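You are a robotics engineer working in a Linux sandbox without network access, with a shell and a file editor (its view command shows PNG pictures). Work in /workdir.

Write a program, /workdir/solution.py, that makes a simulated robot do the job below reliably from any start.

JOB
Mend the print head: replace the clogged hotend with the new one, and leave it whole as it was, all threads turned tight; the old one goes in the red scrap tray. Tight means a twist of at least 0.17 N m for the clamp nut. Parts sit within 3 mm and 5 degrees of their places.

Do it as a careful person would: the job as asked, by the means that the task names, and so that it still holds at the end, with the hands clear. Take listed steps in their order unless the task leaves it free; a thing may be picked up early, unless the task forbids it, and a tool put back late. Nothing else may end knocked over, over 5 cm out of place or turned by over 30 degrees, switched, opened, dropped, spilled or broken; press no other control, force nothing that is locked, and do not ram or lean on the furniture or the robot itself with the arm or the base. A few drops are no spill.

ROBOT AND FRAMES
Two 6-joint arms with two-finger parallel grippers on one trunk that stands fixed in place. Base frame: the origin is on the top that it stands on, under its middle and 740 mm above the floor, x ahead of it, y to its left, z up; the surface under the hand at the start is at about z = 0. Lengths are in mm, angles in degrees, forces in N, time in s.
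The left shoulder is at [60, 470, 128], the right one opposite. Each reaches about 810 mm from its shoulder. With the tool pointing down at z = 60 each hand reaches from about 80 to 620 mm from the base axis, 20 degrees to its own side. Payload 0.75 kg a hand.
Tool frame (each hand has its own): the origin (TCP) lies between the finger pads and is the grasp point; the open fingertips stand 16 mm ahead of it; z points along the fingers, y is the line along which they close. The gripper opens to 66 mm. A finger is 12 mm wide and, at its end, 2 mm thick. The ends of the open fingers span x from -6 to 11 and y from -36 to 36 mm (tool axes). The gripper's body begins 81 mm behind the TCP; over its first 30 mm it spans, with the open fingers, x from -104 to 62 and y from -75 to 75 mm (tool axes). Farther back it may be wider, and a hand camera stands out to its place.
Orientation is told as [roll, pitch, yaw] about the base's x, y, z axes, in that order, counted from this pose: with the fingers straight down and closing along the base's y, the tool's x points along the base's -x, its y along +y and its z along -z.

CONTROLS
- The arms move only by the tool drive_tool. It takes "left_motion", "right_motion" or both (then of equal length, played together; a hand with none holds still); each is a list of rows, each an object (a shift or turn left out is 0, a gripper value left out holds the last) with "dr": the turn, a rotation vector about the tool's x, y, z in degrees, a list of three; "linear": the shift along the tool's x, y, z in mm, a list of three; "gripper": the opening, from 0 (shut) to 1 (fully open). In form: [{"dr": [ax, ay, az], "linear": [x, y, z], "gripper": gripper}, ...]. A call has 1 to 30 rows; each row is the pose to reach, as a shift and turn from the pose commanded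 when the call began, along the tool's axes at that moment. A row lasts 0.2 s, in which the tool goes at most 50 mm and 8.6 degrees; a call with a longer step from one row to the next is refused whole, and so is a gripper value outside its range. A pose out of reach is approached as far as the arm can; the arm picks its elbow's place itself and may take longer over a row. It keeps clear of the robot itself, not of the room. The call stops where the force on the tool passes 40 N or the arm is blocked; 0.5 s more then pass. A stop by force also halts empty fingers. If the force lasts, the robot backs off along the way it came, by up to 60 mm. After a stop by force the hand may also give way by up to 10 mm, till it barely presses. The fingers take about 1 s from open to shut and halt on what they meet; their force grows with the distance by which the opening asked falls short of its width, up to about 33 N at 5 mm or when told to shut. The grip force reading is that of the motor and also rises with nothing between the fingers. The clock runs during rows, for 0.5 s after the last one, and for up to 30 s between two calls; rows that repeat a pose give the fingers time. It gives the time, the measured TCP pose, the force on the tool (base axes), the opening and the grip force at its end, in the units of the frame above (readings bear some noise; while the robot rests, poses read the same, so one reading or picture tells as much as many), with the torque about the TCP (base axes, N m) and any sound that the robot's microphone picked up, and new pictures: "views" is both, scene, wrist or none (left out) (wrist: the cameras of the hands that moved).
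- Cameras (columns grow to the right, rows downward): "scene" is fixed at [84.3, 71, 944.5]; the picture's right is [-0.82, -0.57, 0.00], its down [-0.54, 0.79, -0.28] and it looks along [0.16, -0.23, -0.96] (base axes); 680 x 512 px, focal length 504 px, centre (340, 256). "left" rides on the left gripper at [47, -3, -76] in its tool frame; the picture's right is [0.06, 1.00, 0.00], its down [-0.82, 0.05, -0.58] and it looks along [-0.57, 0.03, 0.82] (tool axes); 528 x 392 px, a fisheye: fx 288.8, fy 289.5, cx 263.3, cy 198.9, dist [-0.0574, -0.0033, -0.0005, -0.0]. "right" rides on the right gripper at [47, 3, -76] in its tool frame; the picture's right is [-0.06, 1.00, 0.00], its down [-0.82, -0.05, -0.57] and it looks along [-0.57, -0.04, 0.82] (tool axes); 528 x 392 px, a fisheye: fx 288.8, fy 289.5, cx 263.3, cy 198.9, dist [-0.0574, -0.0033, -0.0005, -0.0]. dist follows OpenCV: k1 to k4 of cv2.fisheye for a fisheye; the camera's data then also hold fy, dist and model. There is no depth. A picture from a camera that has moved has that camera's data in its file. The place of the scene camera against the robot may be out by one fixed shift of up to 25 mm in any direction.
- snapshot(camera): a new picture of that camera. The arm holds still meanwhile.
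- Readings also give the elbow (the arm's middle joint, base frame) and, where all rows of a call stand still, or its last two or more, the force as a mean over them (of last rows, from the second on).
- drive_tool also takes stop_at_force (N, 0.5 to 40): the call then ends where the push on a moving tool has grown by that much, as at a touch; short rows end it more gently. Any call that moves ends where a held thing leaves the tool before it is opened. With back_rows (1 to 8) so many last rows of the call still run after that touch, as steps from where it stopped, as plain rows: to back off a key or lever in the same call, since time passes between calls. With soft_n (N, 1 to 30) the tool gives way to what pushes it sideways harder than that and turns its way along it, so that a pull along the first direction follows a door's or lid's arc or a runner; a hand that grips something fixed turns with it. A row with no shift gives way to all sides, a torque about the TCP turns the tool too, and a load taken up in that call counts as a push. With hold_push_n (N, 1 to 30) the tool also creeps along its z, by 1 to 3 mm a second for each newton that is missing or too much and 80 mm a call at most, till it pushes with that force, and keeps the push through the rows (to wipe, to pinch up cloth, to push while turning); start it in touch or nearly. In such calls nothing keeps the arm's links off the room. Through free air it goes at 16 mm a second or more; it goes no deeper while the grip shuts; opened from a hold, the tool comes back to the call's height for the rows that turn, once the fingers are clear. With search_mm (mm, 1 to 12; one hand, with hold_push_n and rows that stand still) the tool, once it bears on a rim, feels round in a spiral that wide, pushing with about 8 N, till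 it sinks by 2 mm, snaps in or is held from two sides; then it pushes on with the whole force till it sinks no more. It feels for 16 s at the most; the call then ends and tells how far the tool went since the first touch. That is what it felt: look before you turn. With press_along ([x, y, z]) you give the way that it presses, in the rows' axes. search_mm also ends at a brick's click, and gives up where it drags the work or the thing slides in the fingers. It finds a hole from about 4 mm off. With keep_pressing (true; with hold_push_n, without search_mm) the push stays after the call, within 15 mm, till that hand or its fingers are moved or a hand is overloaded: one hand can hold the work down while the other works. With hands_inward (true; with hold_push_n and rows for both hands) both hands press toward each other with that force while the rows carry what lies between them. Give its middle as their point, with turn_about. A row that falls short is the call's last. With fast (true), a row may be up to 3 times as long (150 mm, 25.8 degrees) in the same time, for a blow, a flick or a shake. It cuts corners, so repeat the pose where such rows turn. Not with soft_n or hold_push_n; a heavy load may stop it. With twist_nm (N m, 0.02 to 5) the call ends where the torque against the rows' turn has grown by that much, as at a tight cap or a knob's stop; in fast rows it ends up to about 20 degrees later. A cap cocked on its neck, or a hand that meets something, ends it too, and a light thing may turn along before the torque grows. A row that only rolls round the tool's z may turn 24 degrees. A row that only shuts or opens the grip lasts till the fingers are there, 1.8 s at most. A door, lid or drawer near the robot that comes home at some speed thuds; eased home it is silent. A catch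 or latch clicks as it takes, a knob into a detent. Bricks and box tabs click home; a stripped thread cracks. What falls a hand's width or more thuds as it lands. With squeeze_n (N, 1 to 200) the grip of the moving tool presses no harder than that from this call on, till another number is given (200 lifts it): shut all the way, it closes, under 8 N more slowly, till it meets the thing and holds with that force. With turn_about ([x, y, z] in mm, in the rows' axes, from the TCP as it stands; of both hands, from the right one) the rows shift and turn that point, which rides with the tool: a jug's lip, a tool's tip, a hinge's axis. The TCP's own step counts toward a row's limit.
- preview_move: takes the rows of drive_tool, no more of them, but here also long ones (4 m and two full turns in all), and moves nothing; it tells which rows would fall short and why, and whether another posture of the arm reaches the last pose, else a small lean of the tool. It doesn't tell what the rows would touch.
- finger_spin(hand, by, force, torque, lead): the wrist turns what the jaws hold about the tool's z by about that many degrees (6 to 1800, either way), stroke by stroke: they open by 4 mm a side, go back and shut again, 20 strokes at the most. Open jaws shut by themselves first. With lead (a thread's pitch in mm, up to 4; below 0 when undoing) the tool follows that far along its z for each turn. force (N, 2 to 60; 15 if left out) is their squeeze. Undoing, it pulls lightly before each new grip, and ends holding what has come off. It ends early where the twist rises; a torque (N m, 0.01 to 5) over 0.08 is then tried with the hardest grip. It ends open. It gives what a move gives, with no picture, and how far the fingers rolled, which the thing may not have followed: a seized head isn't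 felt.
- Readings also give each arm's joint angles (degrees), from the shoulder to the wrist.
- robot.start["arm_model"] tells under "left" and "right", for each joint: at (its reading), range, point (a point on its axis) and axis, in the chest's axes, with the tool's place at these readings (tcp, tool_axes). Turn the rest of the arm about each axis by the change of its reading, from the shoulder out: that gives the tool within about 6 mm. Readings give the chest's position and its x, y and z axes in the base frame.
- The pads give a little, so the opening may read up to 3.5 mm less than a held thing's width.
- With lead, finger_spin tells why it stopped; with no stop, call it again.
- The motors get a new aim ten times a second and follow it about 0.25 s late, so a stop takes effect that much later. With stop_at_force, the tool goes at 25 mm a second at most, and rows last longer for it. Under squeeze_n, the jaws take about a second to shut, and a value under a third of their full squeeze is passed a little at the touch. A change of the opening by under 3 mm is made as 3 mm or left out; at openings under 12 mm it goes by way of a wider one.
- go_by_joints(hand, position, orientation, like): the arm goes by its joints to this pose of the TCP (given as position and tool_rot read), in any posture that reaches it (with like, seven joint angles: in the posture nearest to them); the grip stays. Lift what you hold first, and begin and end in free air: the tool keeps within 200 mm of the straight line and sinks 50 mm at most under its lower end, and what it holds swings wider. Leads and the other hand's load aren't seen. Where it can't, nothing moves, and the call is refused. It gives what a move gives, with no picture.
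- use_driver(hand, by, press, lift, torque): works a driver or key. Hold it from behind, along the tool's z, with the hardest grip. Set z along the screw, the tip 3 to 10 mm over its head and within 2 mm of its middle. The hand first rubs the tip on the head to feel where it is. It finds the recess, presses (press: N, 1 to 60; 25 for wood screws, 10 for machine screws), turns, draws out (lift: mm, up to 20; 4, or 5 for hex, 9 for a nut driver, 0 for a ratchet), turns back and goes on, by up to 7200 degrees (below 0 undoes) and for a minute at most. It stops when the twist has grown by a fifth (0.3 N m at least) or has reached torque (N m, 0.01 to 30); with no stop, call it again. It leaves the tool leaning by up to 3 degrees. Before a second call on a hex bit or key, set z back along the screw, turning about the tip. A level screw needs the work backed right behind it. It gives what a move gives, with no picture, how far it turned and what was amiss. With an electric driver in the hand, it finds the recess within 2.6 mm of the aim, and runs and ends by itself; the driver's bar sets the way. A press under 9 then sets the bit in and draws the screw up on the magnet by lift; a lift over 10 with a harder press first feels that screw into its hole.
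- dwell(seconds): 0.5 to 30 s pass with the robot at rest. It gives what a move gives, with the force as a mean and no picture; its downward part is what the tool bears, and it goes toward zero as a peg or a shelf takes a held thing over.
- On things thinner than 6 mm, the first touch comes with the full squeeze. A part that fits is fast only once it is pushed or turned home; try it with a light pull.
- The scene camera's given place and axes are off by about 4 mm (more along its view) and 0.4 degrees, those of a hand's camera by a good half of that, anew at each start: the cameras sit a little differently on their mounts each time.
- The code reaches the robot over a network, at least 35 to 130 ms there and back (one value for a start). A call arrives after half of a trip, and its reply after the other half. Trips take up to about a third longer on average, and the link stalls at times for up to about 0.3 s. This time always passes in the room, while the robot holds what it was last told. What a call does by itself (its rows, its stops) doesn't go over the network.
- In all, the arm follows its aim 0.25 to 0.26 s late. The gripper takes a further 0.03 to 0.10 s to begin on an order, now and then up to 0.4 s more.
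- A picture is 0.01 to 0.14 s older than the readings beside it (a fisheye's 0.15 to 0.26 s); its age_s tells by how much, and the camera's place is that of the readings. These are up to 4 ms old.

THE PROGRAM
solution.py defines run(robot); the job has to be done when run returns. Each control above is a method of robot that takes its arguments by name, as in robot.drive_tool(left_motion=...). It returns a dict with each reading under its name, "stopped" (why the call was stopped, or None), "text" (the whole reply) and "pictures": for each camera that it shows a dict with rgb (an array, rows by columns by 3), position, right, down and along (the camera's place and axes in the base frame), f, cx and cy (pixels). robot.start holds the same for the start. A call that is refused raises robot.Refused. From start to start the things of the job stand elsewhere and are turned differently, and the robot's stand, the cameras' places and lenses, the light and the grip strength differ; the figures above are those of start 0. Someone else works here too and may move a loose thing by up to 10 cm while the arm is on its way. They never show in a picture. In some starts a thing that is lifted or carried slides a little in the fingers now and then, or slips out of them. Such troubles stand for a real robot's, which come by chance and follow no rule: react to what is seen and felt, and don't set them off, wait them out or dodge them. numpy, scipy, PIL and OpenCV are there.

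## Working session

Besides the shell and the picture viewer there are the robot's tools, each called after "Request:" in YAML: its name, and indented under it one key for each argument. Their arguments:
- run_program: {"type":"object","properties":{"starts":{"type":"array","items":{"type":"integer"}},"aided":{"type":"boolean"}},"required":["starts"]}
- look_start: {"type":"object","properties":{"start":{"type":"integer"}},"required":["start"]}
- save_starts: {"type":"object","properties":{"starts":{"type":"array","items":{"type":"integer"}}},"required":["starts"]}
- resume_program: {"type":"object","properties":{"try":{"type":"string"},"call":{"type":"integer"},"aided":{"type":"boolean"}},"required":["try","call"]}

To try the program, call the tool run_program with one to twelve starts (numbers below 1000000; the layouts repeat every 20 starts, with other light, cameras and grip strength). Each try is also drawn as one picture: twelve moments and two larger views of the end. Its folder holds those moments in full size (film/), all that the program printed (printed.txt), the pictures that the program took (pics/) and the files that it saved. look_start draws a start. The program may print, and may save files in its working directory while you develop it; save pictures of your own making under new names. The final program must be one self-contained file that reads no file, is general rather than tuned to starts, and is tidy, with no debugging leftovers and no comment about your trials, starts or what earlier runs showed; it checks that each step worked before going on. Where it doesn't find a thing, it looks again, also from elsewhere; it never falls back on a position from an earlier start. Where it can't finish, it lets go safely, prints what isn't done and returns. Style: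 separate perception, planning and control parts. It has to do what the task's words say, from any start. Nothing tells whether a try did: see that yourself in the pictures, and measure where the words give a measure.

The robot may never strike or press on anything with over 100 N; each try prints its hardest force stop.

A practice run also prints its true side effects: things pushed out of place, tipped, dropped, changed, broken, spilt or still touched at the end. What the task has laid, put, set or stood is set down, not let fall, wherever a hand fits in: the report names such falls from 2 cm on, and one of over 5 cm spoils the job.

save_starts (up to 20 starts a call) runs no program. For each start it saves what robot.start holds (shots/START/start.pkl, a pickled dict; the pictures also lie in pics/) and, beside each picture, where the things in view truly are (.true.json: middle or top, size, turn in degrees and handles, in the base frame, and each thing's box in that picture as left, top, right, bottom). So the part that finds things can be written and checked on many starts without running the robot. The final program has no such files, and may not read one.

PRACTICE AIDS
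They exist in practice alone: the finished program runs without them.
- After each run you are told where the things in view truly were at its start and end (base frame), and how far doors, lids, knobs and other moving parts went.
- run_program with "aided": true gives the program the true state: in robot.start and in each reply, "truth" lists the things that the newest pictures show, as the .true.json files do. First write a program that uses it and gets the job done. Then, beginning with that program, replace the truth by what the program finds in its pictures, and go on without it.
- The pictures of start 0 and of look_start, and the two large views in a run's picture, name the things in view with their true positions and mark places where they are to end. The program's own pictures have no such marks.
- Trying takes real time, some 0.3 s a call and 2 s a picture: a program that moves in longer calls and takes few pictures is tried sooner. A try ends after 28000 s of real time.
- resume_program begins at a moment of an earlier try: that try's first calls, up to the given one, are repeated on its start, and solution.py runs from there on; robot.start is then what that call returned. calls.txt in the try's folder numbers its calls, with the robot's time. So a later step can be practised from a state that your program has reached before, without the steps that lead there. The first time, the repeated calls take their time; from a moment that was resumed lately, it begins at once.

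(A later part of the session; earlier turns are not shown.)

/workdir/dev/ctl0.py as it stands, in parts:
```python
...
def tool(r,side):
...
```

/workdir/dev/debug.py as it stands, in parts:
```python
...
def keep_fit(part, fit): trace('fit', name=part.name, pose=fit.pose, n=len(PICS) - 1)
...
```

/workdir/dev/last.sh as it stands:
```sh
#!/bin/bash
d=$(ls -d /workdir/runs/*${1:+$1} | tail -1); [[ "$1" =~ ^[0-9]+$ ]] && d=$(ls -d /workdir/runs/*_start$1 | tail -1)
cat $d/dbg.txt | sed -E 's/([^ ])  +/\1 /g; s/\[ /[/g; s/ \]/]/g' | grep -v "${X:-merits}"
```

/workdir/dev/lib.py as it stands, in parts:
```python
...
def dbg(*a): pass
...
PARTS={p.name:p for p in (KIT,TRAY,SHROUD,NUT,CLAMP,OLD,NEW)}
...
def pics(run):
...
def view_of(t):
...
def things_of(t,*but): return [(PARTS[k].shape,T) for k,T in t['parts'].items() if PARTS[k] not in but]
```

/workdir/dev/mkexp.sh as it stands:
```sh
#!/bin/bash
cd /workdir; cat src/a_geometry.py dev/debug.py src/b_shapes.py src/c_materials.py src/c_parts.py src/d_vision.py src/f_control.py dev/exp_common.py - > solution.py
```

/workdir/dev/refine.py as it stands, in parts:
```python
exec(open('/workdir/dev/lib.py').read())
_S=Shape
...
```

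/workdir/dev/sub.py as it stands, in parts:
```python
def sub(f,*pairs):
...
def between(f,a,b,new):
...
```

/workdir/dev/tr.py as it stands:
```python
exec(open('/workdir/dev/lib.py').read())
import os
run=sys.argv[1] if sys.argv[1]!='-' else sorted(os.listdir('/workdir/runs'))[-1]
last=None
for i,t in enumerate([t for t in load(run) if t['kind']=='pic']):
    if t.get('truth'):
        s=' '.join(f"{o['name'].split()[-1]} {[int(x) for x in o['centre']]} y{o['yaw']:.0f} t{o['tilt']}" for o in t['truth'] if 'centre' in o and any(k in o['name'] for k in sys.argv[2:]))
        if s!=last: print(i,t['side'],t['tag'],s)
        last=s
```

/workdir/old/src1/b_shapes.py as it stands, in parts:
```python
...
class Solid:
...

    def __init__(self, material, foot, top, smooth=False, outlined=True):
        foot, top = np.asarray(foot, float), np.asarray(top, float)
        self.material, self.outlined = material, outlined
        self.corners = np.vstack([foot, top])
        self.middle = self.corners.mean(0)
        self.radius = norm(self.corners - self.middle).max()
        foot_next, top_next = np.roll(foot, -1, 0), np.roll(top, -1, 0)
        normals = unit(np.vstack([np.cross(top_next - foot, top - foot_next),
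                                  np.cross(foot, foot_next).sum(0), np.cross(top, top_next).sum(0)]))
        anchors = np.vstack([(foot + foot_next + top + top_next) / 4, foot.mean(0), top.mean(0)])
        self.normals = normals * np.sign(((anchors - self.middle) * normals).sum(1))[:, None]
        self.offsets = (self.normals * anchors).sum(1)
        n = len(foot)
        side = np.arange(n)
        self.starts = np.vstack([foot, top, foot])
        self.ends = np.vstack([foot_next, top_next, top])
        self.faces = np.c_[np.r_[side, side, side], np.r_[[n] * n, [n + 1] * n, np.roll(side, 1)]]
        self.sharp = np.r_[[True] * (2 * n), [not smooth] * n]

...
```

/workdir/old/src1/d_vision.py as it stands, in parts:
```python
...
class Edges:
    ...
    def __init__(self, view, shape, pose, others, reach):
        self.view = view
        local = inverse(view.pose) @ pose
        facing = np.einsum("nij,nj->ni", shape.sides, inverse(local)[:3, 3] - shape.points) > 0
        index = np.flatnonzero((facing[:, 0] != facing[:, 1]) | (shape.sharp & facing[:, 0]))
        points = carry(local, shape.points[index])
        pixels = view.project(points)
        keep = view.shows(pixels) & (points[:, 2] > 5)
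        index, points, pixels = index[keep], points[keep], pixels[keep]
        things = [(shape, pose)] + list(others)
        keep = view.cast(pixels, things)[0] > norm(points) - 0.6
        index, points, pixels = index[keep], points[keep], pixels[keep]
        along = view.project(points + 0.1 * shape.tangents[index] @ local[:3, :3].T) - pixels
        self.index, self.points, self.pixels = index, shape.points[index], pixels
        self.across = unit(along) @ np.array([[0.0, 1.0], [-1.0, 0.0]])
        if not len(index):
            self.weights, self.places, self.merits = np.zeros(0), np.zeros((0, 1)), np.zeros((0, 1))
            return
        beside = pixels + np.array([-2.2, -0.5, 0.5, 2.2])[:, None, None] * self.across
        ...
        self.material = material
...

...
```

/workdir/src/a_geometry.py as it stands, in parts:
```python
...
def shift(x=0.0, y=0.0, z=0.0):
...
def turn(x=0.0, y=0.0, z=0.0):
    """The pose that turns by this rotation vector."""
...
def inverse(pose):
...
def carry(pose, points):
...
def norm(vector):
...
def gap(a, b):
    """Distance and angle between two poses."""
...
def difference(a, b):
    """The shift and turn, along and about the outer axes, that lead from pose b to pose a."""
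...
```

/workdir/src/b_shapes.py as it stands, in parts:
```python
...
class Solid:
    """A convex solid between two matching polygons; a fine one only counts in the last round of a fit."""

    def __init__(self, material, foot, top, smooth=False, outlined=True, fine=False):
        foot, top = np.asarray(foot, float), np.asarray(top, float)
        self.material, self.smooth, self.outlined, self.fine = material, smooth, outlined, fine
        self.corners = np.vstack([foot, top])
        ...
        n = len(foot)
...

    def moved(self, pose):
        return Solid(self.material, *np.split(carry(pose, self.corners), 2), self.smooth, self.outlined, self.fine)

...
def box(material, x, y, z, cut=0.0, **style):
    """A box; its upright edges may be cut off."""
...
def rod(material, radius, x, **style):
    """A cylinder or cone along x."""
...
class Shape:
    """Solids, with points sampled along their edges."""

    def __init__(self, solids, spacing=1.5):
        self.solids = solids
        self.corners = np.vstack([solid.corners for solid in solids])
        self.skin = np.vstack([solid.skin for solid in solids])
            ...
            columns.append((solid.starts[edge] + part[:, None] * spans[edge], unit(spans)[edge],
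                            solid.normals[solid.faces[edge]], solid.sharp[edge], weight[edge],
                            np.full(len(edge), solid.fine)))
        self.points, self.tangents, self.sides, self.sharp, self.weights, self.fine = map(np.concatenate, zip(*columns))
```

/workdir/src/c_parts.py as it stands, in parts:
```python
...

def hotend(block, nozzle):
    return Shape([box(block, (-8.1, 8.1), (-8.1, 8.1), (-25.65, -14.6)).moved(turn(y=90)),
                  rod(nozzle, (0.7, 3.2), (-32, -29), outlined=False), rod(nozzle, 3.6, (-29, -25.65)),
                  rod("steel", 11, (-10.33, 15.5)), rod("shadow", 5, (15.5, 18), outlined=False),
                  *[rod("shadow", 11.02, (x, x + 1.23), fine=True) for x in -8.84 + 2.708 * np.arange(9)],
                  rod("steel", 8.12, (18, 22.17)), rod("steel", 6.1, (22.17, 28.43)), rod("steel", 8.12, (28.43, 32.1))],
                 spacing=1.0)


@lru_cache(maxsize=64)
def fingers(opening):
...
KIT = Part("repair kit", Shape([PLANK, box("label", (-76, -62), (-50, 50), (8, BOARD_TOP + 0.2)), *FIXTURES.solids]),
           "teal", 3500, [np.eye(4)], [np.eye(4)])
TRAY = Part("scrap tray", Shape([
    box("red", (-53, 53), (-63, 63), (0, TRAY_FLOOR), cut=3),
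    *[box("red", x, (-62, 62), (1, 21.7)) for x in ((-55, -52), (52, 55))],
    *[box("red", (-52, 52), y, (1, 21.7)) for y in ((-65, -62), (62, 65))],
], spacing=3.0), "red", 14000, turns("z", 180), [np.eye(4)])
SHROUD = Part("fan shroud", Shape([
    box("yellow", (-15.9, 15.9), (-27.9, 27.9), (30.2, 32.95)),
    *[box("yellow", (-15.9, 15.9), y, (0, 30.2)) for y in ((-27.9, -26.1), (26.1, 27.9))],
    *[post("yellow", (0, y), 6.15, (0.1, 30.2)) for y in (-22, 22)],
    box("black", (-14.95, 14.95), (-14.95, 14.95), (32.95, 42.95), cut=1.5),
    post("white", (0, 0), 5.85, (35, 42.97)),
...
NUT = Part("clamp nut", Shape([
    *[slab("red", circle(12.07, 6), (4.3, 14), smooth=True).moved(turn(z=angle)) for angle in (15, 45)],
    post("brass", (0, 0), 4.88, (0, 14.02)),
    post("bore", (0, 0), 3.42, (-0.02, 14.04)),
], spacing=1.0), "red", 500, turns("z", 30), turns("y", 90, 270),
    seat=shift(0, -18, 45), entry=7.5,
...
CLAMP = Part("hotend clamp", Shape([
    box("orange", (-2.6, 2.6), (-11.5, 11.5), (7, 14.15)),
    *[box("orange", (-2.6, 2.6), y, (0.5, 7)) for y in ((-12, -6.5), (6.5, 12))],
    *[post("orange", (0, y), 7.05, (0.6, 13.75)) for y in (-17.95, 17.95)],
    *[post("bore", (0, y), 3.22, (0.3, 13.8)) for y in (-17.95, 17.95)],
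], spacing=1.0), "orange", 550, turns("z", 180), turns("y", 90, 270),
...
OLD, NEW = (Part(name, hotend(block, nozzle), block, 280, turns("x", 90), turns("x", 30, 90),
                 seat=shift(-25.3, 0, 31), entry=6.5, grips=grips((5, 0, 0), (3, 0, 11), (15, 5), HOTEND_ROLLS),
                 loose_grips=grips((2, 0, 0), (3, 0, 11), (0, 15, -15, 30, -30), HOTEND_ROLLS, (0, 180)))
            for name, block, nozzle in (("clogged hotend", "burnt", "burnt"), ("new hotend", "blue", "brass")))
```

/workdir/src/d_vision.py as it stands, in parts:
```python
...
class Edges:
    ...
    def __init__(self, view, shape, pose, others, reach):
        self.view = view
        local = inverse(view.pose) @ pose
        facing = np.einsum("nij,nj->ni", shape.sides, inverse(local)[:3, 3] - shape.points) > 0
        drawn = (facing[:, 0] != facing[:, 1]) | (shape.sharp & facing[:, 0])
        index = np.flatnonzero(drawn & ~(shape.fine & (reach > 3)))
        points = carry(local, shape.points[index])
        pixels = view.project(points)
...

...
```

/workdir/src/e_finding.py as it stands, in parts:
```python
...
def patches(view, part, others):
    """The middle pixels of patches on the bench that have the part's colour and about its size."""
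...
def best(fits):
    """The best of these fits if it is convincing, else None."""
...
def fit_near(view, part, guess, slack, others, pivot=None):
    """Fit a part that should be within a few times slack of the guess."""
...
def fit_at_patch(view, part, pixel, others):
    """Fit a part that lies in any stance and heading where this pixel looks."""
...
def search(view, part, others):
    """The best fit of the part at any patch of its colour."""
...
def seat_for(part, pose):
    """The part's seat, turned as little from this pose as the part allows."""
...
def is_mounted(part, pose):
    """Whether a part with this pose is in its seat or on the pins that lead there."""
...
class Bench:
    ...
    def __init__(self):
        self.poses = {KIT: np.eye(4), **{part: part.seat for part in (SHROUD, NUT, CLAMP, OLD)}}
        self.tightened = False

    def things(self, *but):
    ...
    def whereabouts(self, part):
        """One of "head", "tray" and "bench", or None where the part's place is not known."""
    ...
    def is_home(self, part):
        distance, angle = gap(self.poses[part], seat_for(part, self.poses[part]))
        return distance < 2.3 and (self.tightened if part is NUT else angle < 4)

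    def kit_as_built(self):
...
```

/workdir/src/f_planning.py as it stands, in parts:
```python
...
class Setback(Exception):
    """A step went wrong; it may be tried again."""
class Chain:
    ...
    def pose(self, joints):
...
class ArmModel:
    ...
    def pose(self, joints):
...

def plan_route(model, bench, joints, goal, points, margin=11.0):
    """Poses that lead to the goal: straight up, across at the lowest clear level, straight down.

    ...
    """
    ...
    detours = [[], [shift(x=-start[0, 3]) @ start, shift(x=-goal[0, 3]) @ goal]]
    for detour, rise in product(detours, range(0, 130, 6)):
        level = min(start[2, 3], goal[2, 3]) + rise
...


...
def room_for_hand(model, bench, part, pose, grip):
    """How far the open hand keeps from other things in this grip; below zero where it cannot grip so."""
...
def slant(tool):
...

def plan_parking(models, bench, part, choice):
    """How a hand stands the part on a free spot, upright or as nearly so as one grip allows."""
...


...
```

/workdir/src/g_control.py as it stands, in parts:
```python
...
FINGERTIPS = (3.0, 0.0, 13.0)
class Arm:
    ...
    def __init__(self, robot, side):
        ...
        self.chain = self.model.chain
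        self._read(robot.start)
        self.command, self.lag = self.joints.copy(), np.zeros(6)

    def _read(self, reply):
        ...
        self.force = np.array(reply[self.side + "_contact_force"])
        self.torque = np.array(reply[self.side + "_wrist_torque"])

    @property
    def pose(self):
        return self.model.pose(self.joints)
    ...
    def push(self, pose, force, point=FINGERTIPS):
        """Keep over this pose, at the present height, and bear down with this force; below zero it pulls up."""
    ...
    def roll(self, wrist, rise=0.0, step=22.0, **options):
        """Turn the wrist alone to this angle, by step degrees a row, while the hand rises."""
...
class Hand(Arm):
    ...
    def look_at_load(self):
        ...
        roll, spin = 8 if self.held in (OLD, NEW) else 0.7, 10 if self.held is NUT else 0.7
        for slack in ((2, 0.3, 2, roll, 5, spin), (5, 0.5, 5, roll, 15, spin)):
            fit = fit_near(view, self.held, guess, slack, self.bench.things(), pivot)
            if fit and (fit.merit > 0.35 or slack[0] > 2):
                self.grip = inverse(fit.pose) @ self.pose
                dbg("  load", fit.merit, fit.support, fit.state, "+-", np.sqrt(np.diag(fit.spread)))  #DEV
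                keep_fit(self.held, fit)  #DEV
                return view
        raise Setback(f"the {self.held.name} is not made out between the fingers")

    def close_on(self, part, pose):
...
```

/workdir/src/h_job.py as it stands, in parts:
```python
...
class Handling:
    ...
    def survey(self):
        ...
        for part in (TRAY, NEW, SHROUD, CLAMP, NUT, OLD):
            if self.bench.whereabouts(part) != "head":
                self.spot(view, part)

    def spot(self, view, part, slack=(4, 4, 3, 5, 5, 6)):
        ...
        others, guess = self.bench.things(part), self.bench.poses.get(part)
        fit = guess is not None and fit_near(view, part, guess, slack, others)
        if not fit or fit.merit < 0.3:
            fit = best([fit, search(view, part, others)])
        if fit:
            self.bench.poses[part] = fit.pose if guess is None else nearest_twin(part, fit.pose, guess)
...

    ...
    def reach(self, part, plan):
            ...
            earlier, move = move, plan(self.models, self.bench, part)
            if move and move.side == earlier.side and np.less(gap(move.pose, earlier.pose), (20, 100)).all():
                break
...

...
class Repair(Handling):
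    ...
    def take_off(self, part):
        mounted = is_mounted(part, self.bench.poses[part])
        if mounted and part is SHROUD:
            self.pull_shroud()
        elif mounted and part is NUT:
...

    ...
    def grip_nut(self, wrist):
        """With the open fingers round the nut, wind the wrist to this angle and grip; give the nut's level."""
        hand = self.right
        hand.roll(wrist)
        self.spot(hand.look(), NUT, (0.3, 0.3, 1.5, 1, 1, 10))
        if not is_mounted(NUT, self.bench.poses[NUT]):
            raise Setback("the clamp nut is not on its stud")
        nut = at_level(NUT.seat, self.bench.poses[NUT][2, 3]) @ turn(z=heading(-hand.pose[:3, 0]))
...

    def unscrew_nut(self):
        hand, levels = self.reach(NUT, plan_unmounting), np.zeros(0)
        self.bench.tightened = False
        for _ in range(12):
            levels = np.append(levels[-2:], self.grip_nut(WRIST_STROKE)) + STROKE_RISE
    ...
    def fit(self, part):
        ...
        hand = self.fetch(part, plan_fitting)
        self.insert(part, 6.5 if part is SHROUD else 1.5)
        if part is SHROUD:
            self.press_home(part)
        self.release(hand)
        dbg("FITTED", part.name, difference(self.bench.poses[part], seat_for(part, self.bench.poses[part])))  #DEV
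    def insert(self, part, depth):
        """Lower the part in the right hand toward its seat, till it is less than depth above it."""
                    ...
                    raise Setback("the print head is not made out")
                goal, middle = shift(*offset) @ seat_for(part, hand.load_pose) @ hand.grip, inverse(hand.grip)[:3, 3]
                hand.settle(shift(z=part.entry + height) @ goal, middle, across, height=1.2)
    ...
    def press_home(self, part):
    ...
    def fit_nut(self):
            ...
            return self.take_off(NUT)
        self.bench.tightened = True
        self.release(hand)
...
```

```bash
cd /workdir && dev/last.sh 0 | grep -A12 "FITTED fan" | cut -c1-150; dev/last.sh 0 | grep -B28 "FITTED fan" | grep -E "push|lower|!!"; python3 dev/tr.py 026_start0 "new hot"; dev/last.sh 6 | head -42 | cut -c1-150 | tail -22
```

```text
FITTED fan shroud [0.41 -0.59 -0.41 0.04 -0.56 -0.33]
  scene 79
  spot scrap tray 0.48 22.39 [-10.76 -191.33 6.92 0.43 3.88 -179.56]
  spot clogged hotend 0.21 17.22 [-191.51 -391.79 11.19 -29.05 5.96 -11.89]
state 8 t 786.20
== TASK scrap clogged hotend
SETBACK no hand can get at the clogged hotend
  scene 80
  spot scrap tray 0.43 25.16 [-10.64 -191.45 6.48 0.79 6.28 -179.61]
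  spot clogged hotend 0.22 17.04 [-189.04 -392.15 11.31 -28.8 6.45 -11.15]
state 9 t 786.20
== TASK scrap clogged hotend
SETBACK no hand can get at the clogged hotend
   lower 8.72 [-0.04 0.17 10.01 0.25 0.16 0.17] [-1. -0.7 -0.4]
   lower 7.22 [-0.52 -0.25 7.29 0.07 0.27 0.21] [-1. -1.2 0.6]
   lower 4.78 [0.35 0.73 5.71 0.16 0.27 0.25] [-0.6 -0.8 0.2]
   lower 3.19 [0.38 0.05 2.69 -0.12 0.38 0.25] [0.1 -2.4 0.6]
   lower 0.17 [0.17 -0.26 1.27 -0.31 0.4 0.29] [-0.9 -2.6 1.4]
   lower -1.33 [0.35 0.26 1.19 -0.12 0.39 0.26] [-1. -2.7 5.8]
   push 8 [0.75 0.72 0.82 0.02 0.2 0.04] [0.1 1.2 8.9]
   push 12 [0.66 0.72 0.82 0.02 0.2 -0.16] [-0.6 1. 10.5]
   push 16 [0.55 0.69 0.72 0.12 0.21 -0.42] [1.5 1.2 15.1]
!! 773.60 snap None
   push 20 [0.3 0.13 -0.28 0.23 0.5 -0.49] [1.7 3.5 16.3]
   push 24 [0.3 0.13 -0.27 0.23 0.5 -0.39] [1.2 1.9 23.1]
   push 28 [0.29 0.08 -0.37 0.32 0.49 -0.36] [2.1 3.5 24.8]
   push 32 [0.29 -0.02 -0.37 0.32 0.49 -0.36] [2.4 3.1 28.9]
1 left  hotend [177, 72, 11] y-19 t112
38 right  hotend [176, 70, 34] y-19 t111
39 right  hotend [273, 13, 54] y126 t91
40 right  hotend [250, 14, 20] y-91 t89
43 right  hotend [249, 13, 45] y127 t90
44 right  hotend [264, -51, 52] y86 t92
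45 right  hotend [265, -56, 41] y109 t91
46 right  hotend [265, -56, 31] y105 t92
47 right  hotend [264, -57, 31] y90 t92
53 right  hotend [265, -55, 31] y91 t99
54 right  hotend [264, -56, 31] y90 t99
57 right  hotend [265, -55, 31] y90 t99
64 right  hotend [264, -55, 31] y88 t99
65 right  hotend [264, -56, 31] y88 t99
67 right  hotend [264, -56, 31] y89 t99
71 right  hotend [265, -55, 31] y89 t99
77 right  hotend [264, -56, 31] y89 t99
78 right  hotend [264, -57, 31] y89 t99
  look right 6 t 59.60 0.48 309.79 [-0.17 1.87 -0.9 0.29 -0.25 0.04]
reach fan shroud right [-29.92 0. 49.84 0. -20. 0.] to [81.08 -90. 43.84 0. -20. 0.]
SETBACK there is no clear way for the hand
  scene 7
  spot scrap tray 0.62 46.52 [-10.47 -191.38 6.69 5.7 0.8 179.62]
  spot new hotend 0.21 61.41 [-59.32 78.09 20.16 -2.9 -1.33 -11.39]
state 1 t 71.20
== TASK take off fan shroud
  look left 8 t 85.50 0.53 258.80 [-11.08 0.97 0.86 -0.02 -0.12 -1.27]
  look left 9 t 90.30 0.55 354.02 [-0.04 -0.65 -0.42 0.12 0.15 -0.04]
  look left 10 t 95.80 0.55 128.15 [0.46 0.37 0.19 0.06 0.17 0.1]
  look left 11 t 97.30 0.59 113.11 [0.35 -0.64 -0.27 -0.53 0.02 0.06]
   settle 0 [0.61 -0.33 -0.01 -0.18 -0.24 -0.27]
   lower 6.51 [0.84 -0.81 4.51 0.37 0.08 0.78] [-0.9 1.6 0.5]
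   lower 2.01 [-0.28 -0.84 3.31 0.55 0.56 0.83] [-1.8 1.9 4.2]
   lower 0.51 [-1.12 -1.31 3.63 0.49 0.98 0.75] [-2.3 2.3 4.5]
   lower -0.99 [-0.94 -2.71 3.77 0.32 1.42 1.13] [-1.5 1.6 6.]
   push 9 [0.77 0.52 -0.33 0.12 -0.23 -0.12] [0.1 0. 10.9]
   push 18 [-0.03 0.52 -0.2 0.07 -1.34 -0.95] [0.3 -2. 19.3]
   push 26 [-0.23 0.7 -0.4 0.15 -1.98 -0.92] [-0.6 -3. 30.]
  look right 12 t 108.50 0.52 270.77 [-0.51 -3.16 0.34 0.02 -0.07 0.64]
  look right 13 t 112.70 0.45 268.90 [0.54 1.43 -0.21 0.16 0.1 -0.06]
```

```bash
cd /workdir && dev/last.sh 6 | sed -n '/TASK fit hotend clamp/,/TASK scrap/p' | cut -c1-130 | head -90; python3 dev/tr.py 026_start6 "hotend clamp" tray | tail -12
```

```text
== TASK fit hotend clamp
reach hotend clamp right [80.86 -179.16 27.76 -1. -15.31 0.03] to [-0.21 0. 51.37 0. -15. 0.]
  look right 64 t 494.00 no kit
  spot hotend clamp 0.37 75.76 [79.05 -180.71 6.84 -0.97 -1.64 -0.24]
  look right 65 t 497.20 no kit
  spot hotend clamp 0.43 88.77 [78.53 -180.05 6.75 -0.89 -1.42 -0.4]
   settle 1 [-0.24 -0.42 -2.15 -0.66 0.23 -0.16]
   settle 3 [-0.33 -0.05 0.15 -0.4 0.24 -0.11]
  closed hotend clamp 49.00 50.09
   lift 6 [-0.94 -1.13 4.69 -0. 0.08 -0.22] [0. 1.6 -2.]
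   lift 14 [-1.01 -2.97 11.35 -0.78 0.2 -0.09] [1.1 -0.2 -2.5]
   lift 22 [-1.32 -0.89 20.47 -0.51 0.18 0.15] [-1.3 -0.1 -3.5]
  look right 66 t 508.00 no kit
  load 0.38 100.28 [0.28 -0. -0.56 -0.12 -0.6 -0.12] +- [0.25 0.09 0.48 0.56 1.14 0.37]
  look right 67 t 511.50 0.49 204.83 [0.59 0.41 -0.3 0.38 0.24 0.13]
SETBACK the hotend clamp is not made out between the fingers
  look right 68 t 515.70 no kit
   lower -2.50 [0.15 0.12 -4.25 -0.37 0.12 0.01] [-1.4 -1.5 2.3]
   lower -6.75 [-0.01 0.36 -6.97 -0.45 0.54 -0.12] [-0.7 -0.6 1.6]
   lower -9.47 [-0.12 0.34 -10.84 -0.92 0.87 -0.04] [-0.6 -0.9 0.2]
   lower -13.34 [-0.37 1.04 -12.64 -0.92 0.97 -0.03] [-0.8 -0.2 1.6]
   lower -15.14 [-0.33 -0.41 -16.27 -1.48 1.2 -0.29] [-0.6 -0.9 1.6]
   lower -18.77 [0.58 0.86 -17.14 0.04 0.02 -0.5] [1.5 2.6 0.1]
   lower -20.27 [0.15 0.05 -21.27 -0.43 0.14 -0.53] [-0.7 -0.7 0.]
   lower -23.77 [0.4 -0.33 -24.53 -0.81 0.27 -0.53] [0.3 -0.1 1.3]
   lower -27.03 [1.16 0.37 -26.63 -0.8 0.28 -0.52] [-0.6 -0.1 1.4]
   lower -29.13 [0.34 -0.01 -28.89 -1.18 0.4 -0.32] [-0.5 -0.5 0.6]
   lower -31.39 [0.18 0.79 -31.19 -1.18 0.51 -0.21] [-0.7 -0.4 0.1]
   lower -33.69 [-0.4 0.06 -33.95 -1.64 0.83 -0.24] [0. -0.5 0.5]
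   lower -36.45 [0.2 0.68 -34.05 -0.23 -0.02 0.01] [1.7 2.3 1.5]
   lower -37.95 [0.1 0.82 -34.57 -0.13 -0.11 0.34] [-3.3 -2.9 16.]
  scene 69
  spot scrap tray 0.60 44.71 [-11.29 -191.42 7.6 5.32 0.69 179.07]
  spot fan shroud 0.62 103.68 [82.1 -89.46 9.22 1.6 -0.75 0.36]
  spot hotend clamp 0.48 39.12 [59.84 -176.9 8.25 -1.61 -1.83 12.47]
  spot clamp nut 0.40 31.59 [-0.71 -80.24 10.89 -1.49 0.31 -0.59]
  NOT SPOTTED clogged hotend
state 8 t 532.60
== TASK fit hotend clamp
  look right 70 t 549.20 0.55 323.99 [-1.32 -4.12 1.57 0.02 -0.4 0.02]
  look right 71 t 554.10 0.52 368.61 [0.81 0.49 0.03 -0.12 -0.07 0.1]
reach hotend clamp right [65.3 -175.08 27.19 -3.24 13.11 12.18] to [26.26 90. 27.78 0. 15. 0.]
  look right 72 t 558.00 no kit
  spot hotend clamp 0.42 77.40 [58.36 -176.95 8.7 -0.53 -0.79 14.7]
  look right 73 t 561.90 no kit
  spot hotend clamp 0.36 86.24 [58.48 -175.54 8.35 -0.28 -1.03 14.47]
   settle 1 [-0.3 1.13 -0.48 0.27 -0.01 -0.4]
SETBACK the right hand met something
  scene 74
  spot scrap tray 0.56 44.56 [-3.13 -182.28 8.66 6.94 3.13 178.37]
  spot fan shroud 0.63 105.55 [82.36 -89.26 9.06 1.89 -0.99 0.41]
  spot hotend clamp 0.41 28.33 [61.71 -175.51 9. 0.9 0.37 7.95]
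  spot clamp nut 0.39 31.03 [-0.87 -80.21 11.01 -1.47 0.92 -0.19]
  NOT SPOTTED clogged hotend
state 9 t 568.00
== TASK fit hotend clamp
  look right 75 t 584.50 0.54 342.24 [-0.96 -3.78 0.25 0.07 -0.2 0.06]
  look right 76 t 589.00 0.53 361.58 [0.64 0.68 -0.05 -0.04 0.03 -0.04]
reach hotend clamp right [55.65 -176.66 27.81 21.92 2.91 -170.81] to [26.26 90. 27.78 0. 15. 0.]
  look right 77 t 597.80 no kit
  spot hotend clamp 0.37 68.59 [61.52 -175.08 9.26 0.33 1.61 6.45]
reach hotend clamp right [61.89 -175.19 29.62 1.17 -13.37 6.37] to [-0.21 0. 51.37 0. -15. 0.]
  look right 78 t 606.30 no kit
  spot hotend clamp 0.42 66.67 [60.75 -175.3 8.59 -0.91 -0.06 6.]
reach hotend clamp right [54.49 -175.66 27.37 22.79 -0.18 -172.44] to [26.26 90. 27.78 0. 15. 0.]
  look right 79 t 615.40 no kit
  spot hotend clamp 0.37 67.77 [61.66 -175.1 8.95 -1.04 0.42 7.05]
reach hotend clamp right [61.58 -174.75 29.32 -0.11 -14.56 7.15] to [-0.21 0. 51.37 0. -15. 0.]
  look right 80 t 624.00 no kit
  spot hotend clamp 0.44 71.66 [61.05 -175.37 8.73 -0.62 0.1 6.48]
reach hotend clamp right [54.85 -175.87 27.52 22.49 0.35 -172.03] to [26.26 90. 27.78 0. 15. 0.]
  look right 81 t 633.10 no kit
  spot hotend clamp 0.37 66.24 [61.78 -174.82 8.56 -1.13 -0.07 7.29]
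SETBACK the hotend clamp does not stay where it is seen
  scene 82
  spot scrap tray 0.59 44.84 [-3.18 -181.79 8.86 7.09 1.53 178.55]
  spot fan shroud 0.63 105.56 [82.47 -89.18 8.85 2. -1.1 0.42]
  spot hotend clamp 0.41 29.56 [62.07 -175.81 8.67 -0.55 -0.14 6.57]
  spot clamp nut 0.39 31.34 [-0.99 -80.21 11.1 -1.54 1.4 -0.08]
  spot clogged hotend 0.19 23.47 [-40.05 3.57 19.97 2.27 170.61 45.75]
state 10 t 642.00
== TASK scrap clogged hotend
25 right  clamp [190, -54, 38] y-89 t0 tray [180, -244, 20] y-90 t0
26 right  clamp [190, -55, 38] y-90 t0 tray [180, -244, 20] y-90 t0
28 right  clamp [190, -54, 38] y-90 t0 tray [180, -244, 20] y-90 t0
34 right  clamp [189, -55, 67] y-90 t0 tray [180, -244, 20] y-90 t0
35 right  clamp [247, -231, 55] y-90 t2 tray [180, -244, 20] y-90 t0
36 right  clamp [270, -234, 16] y-90 t0 tray [180, -244, 20] y-90 t0
39 right  clamp [270, -234, 16] y-90 t0 tray [180, -245, 20] y-90 t0
66 right  clamp [268, -234, 39] y-90 t0 tray [180, -245, 20] y-90 t0
67 right  clamp [188, -58, 63] y-75 t3 tray [180, -245, 20] y-90 t0
68 right  clamp [249, -231, 51] y-76 t1 tray [180, -245, 20] y-90 t0
70 right  clamp [250, -231, 16] y-76 t0 tray [179, -245, 20] y-90 t0
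75 right  clamp [252, -230, 16] y-83 t0 tray [188, -235, 20] y-91 t0
```

```bash
cd /workdir && cat > /tmp/e.py <<'E'
exec(open('/workdir/dev/sub.py').read())
sub('b_shapes.py','''; a fine one only counts in the last round of a fit."""''','."""',', outlined=True, fine=False):',', outlined=True):',
'self.material, self.smooth, self.outlined, self.fine = material, smooth, outlined, fine','self.material, self.smooth, self.outlined = material, smooth, outlined',
'self.smooth, self.outlined, self.fine)','self.smooth, self.outlined)',
'solid.sharp[edge], weight[edge],\n                            np.full(len(edge), solid.fine)))','solid.sharp[edge], weight[edge]))',
'self.sharp, self.weights, self.fine = map','self.sharp, self.weights = map',
'''    """Solids, with points sampled along their edges."""

    def __init__(self, solids, spacing=1.5):
        self.solids = solids
''','''    """Solids, with points sampled along their edges; the details only show from close by."""

    def __init__(self, solids, spacing=1.5, details=()):
        self.solids = solids
        self.detailed = Shape(solids + details, spacing) if details else self
''')
sub('d_vision.py','''        drawn = (facing[:, 0] != facing[:, 1]) | (shape.sharp & facing[:, 0])
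        index = np.flatnonzero(drawn & ~(shape.fine & (reach > 3)))
''','''        index = np.flatnonzero((facing[:, 0] != facing[:, 1]) | (shape.sharp & facing[:, 0]))
''','''        local = inverse(view.pose) @ pose
        facing''','''        local = inverse(view.pose) @ pose
        if reach <= 3 and view.focal[0] / norm(local[:3, 3]) > 1.7:
            shape = shape.detailed
        facing''')
between('c_parts.py','def hotend(','@lru_cache','''def hotend(block, nozzle):
    return Shape([box(block, (-8.1, 8.1), (-8.1, 8.1), (-25.65, -14.6)).moved(turn(y=90)),
                  rod(nozzle, (0.7, 3.2), (-32, -29), outlined=False), rod(nozzle, 3.6, (-29, -25.65)),
                  rod("steel", 11, (-10.33, 15.5)), rod("steel", 5, (15.5, 18), outlined=False),
                  rod("steel", 8.12, (18, 22.17)), rod("steel", 6.1, (22.17, 28.43)), rod("steel", 8.12, (28.43, 32.1))],
                 spacing=1.0, details=[rod("shadow", 11.02, (x, x + 1.23)) for x in -8.84 + 2.708 * np.arange(9)])


''')
sub('c_parts.py','seat=shift(-25.3, 0, 31)','seat=shift(-25.1, 0, 31)')
sub('e_finding.py','''        distance, angle = gap(self.poses[part], seat_for(part, self.poses[part]))
        return distance < 2.3 and (self.tightened if part is NUT else angle < 4)
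''','''        """Whether the part sits in its seat, and is fast there if it can be; a hotend stays free to roll."""
        off = difference(self.poses[part], seat_for(part, self.poses[part]))
        if part in (NUT, SHROUD):
            return norm(off[:3]) < 2.5 and part in self.fastened
        return norm(off[:3]) < 2.2 and norm(off[4:]) < 4 and abs(off[3]) < (15 if part is NEW else 4)
''','self.tightened = False','self.fastened = set()')
sub('f_planning.py','def plan_route(model, bench, joints, goal, points, margin=11.0):','def plan_route(model, bench, joints, goal, points):',
'for detour, rise in product(detours, range(0, 130, 6)):','for margin, detour, rise in product((11.0, 3.0), detours, (0, 6, 12, 18, 24, 32, 40, 50, 65, 85, 125)):')
sub('g_control.py','''        for slack in ((2, 0.3, 2, roll, 5, spin), (5, 0.5, 5, roll, 15, spin)):
            fit = fit_near(view, self.held, guess, slack, self.bench.things(), pivot)
            if fit and (fit.merit > 0.35 or slack[0] > 2):
                self.grip = inverse(fit.pose) @ self.pose
                dbg("  load", fit.merit, fit.support, fit.state, "+-", np.sqrt(np.diag(fit.spread)))  #DEV
                keep_fit(self.held, fit)  #DEV
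                return view
        raise Setback(f"the {self.held.name} is not made out between the fingers")
''','''        fit, slid = (fit_near(view, self.held, guess, slack, self.bench.things(), pivot)
                     for slack in ((2, 0.3, 2, roll, 5, spin), (5, 1, 5, 10, 15, 12)))
        if slid and (not fit or slid.merit > 1.12 * fit.merit):
            dbg("  SLID", fit and fit.merit, slid.merit, slid.state)  #DEV
            fit = slid
        if not fit:
            raise Setback(f"the {self.held.name} is not made out between the fingers")
        self.grip = inverse(fit.pose) @ self.pose
        dbg("  load", fit.merit, fit.support, fit.state)  #DEV
        keep_fit(self.held, fit)  #DEV
        return view
''','''        self._read(robot.start)
''','''        self.sounds = []
        self._read(robot.start)
''','''        self.torque = np.array(reply[self.side + "_wrist_torque"])
''','''        self.torque = np.array(reply[self.side + "_wrist_torque"])
        if reply.get("heard"):
            self.sounds.append(reply["heard"])
''')
sub('h_job.py','''        fit = guess is not None and fit_near(view, part, guess, slack, others)
        if not fit or fit.merit < 0.3:
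            fit = best([fit, search(view, part, others)])
''','''        fit = guess is not None and fit_near(view, part, guess, (8, 8, 3, 0.5, 0.5, 6) if part is TRAY else slack, others)
        if not fit or fit.merit < 0.3:
            fit = best([fit, search(view, part, others)])
''','''            if self.bench.whereabouts(part) != "head":
''','''            if part is TRAY or self.bench.whereabouts(part) in (None, "bench"):
''','np.less(gap(move.pose, earlier.pose), (20, 100)).all()','gap(move.pose, earlier.pose)[0] < 20',
'''        self.bench.tightened = False
''','','self.bench.tightened = True','self.bench.fastened.add(NUT)',
'''        mounted = is_mounted(part, self.bench.poses[part])
''','''        mounted = is_mounted(part, self.bench.poses[part])
        self.bench.fastened.discard(part)
''','''        self.insert(part, 6.5 if part is SHROUD else 1.5)
        if part is SHROUD:
            self.press_home(part)
''','''        hand.sounds.clear()
        self.insert(part, 3.5 if part is SHROUD else 1.5)
        if part is SHROUD:
            self.press_home(part)
''','''        hand = self.right
        goal = part.seat @ hand.grip
        for force in range(8, 34, 4):
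            hand.push(goal, force, inverse(hand.grip)[:3, 3])
''','''        """Press harder and harder till the part is heard to snap in."""
        hand = self.right
        for force in range(8, 38, 4):
            hand.push(seat_for(part, hand.load_pose) @ hand.grip, force, inverse(hand.grip)[:3, 3])
            if any("snap" in sound or "click" in sound for sound in hand.sounds):
                return self.bench.fastened.add(part)
        raise Setback(f"the {part.name} does not snap in")
''','''                goal, middle = shift(''','''                if not suits_seat(hand.model, self.bench, part, hand.grip):
                    raise Setback(f"the {part.name} has slid too far in the fingers")
                goal, middle = shift(''')
sub('f_planning.py','''def plan_parking(''','''def suits_seat(model, bench, part, grip):
    """Whether the part can be fitted in this grip; the nut has to sit on the wrist's axis."""
    if part is NUT:
        return slant(grip) < 4.5 and norm(carry(inverse(grip), (0, 0, 4))[:2]) < 2.2
    return room_for_hand(model, bench, part, part.seat, grip) > -0.5


def plan_parking(''')
E
python3 /tmp/e.py; cat > /tmp/a.py <<'E'
exec(open('/workdir/dev/lib.py').read())
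Q=pics('026_start6'); t=Q[67]; v=view_of(t); t0=time.time()
f=fit_near(v,CLAMP,t['held'][1],(5,1,5,10,15,12),things_of(t,CLAMP),v.tool@shift(*FINGERTIPS)); print(f.merit,f.state,time.time()-t0)
CONVINCING=0.05
for r,ii in (('026_start6',(0,69,82)),('026_start0',(0,79,80))):
    Q=pics(r)
    for i in ii:
        v=view_of(Q[i]); parts={PARTS[k]:T for k,T in Q[68 if r[-1]=='6' and i else 78 if i else 1]['parts'].items()}
        parts[TRAY]=search(v,TRAY,[(KIT.shape,np.eye(4))]).pose
        for P in (OLD,NEW,NUT,CLAMP,SHROUD,TRAY):
            o=[(p.shape,T) for p,T in parts.items() if p is not P]; t0=time.time()
            F=[fit_at_patch(v,P,px,o) for px in patches(v,P,o)]
            print(r,i,P.name,parts[P][:2,3].round(),' '.join(f'{f.merit:.2f}{f.pose[:3,3].round()}' if f else '-' for f in F),'%.1fs'%(time.time()-t0))
E
python3 /tmp/a.py | sed -E 's/ +/ /g'
```

```text
0.5472642296945782 [ 0.06 0.21 0.3 -4.08 0.55 -13.37] 0.359330415725708
026_start6 0 clogged hotend [-25. 0.] 0.17[-15. 216. 20.] 0.20[ 73. 376. 10.] 0.21[-43. 118. 21.] 0.31[-66. 58. 21.] 2.2s
026_start6 0 new hotend [-59. 79.] 0.49[-59. 79. 20.] 0.7s
026_start6 0 clamp nut [ 0. -18.] - 0.7s
026_start6 0 hotend clamp [0. 0.] - - 1.1s
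026_start6 0 fan shroud [-31. 0.] 0.20[ 33. 393. 27.] 0.19[-35. -0. 39.] 0.23[-46. 2. 25.] 2.7s
026_start6 0 scrap tray [ -10. -191.] 0.59[ -10. -191. 7.] 0.5s
026_start6 69 clogged hotend [ -7. -186.] 0.21[-17. 102. 20.] 0.17[ -2. 192. 21.] 0.31[-33. 3. 20.] 0.09[116. -83. 20.] 2.4s
026_start6 69 new hotend [-25. 1.] 0.51[-22. 2. 20.] 0.8s
026_start6 69 clamp nut [ 0. -81.] - 0.36[ -1. -80. 10.] 1.1s
026_start6 69 hotend clamp [ 58. -177.] 0.05[ -4. -74. 16.] - - 1.4s
026_start6 69 fan shroud [ 82. -91.] 0.62[ 82. -89. 9.] 0.19[ 56. 392. 33.] 1.7s
026_start6 69 scrap tray [ -11. -191.] 0.56[ -11. -191. 7.] 0.6s
026_start6 82 clogged hotend [ -7. -186.] 0.12[ 42. 365. 10.] 0.19[-42. 202. 20.] 0.08[ 65. 302. 22.] 0.35[-40. 4. 20.] 2.5s
026_start6 82 new hotend [-25. 1.] 0.51[-22. 2. 20.] 0.8s
026_start6 82 clamp nut [ 0. -81.] - 0.35[ -1. -80. 10.] 1.1s
026_start6 82 hotend clamp [ 58. -177.] 0.06[ 7. -85. 17.] 0.12[ 12. -169. 16.] 0.10[ 12. -174. 23.] 1.6s
026_start6 82 fan shroud [ 82. -91.] 0.63[ 82. -89. 9.] 0.20[ 56. 392. 34.] 1.7s
026_start6 82 scrap tray [ -2. -182.] 0.52[ -2. -181. 8.] 0.6s
026_start0 0 clogged hotend [-25. 0.] 0.12[-191. -280. 11.] 0.41[-294. 74. 10.] 0.11[-97. 131. 11.] - 2.3s
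026_start0 0 new hotend [-115. 127.] 0.48[-115. 127. 11.] 0.7s
026_start0 0 clamp nut [ 0. -18.] - 0.7s
026_start0 0 hotend clamp [0. 0.] - - 1.2s
026_start0 0 fan shroud [-31. 0.] 0.22[-47. -1. 27.] 0.16[ 58. 402. 32.] 0.24[-47. -1. 26.] 2.9s
026_start0 0 scrap tray [ -10. -192.] 0.32[ -10. -192. 4.] 0.6s
026_start0 79 clogged hotend [ -7. -186.] 0.13[-194. -279. 11.] - 0.28[-233. -401. 13.] - 2.4s
026_start0 79 new hotend [-25. -0.] 0.31[-42. -3. 20.] 0.8s
026_start0 79 clamp nut [ 1. -17.] 0.22[ 10. -26. 24.] 0.7s
026_start0 79 hotend clamp [0. 1.] - - - 1.5s
026_start0 79 fan shroud [-31. -1.] 0.22[-47. -2. 26.] 0.16[ 59. 403. 32.] 0.23[-47. -3. 24.] 2.9s
026_start0 79 scrap tray [ -11. -192.] 0.31[ -11. -192. 5.] 0.6s
026_start0 80 clogged hotend [ -7. -186.] 0.13[-196. -279. 12.] 0.06[-206. 284. 11.] - 0.17[-151. -359. 11.] 2.4s
026_start0 80 new hotend [-25. -0.] 0.33[-42. -2. 20.] 0.8s
026_start0 80 clamp nut [ 1. -17.] 0.22[ 9. -25. 24.] 0.7s
026_start0 80 hotend clamp [0. 1.] - - - 1.5s
026_start0 80 fan shroud [-31. -1.] 0.22[-47. -2. 26.] 0.16[ 59. 402. 32.] 0.23[-47. -3. 24.] 2.9s
026_start0 80 scrap tray [ -11. -192.] 0.32[ -11. -192. 5.] 0.6s
```

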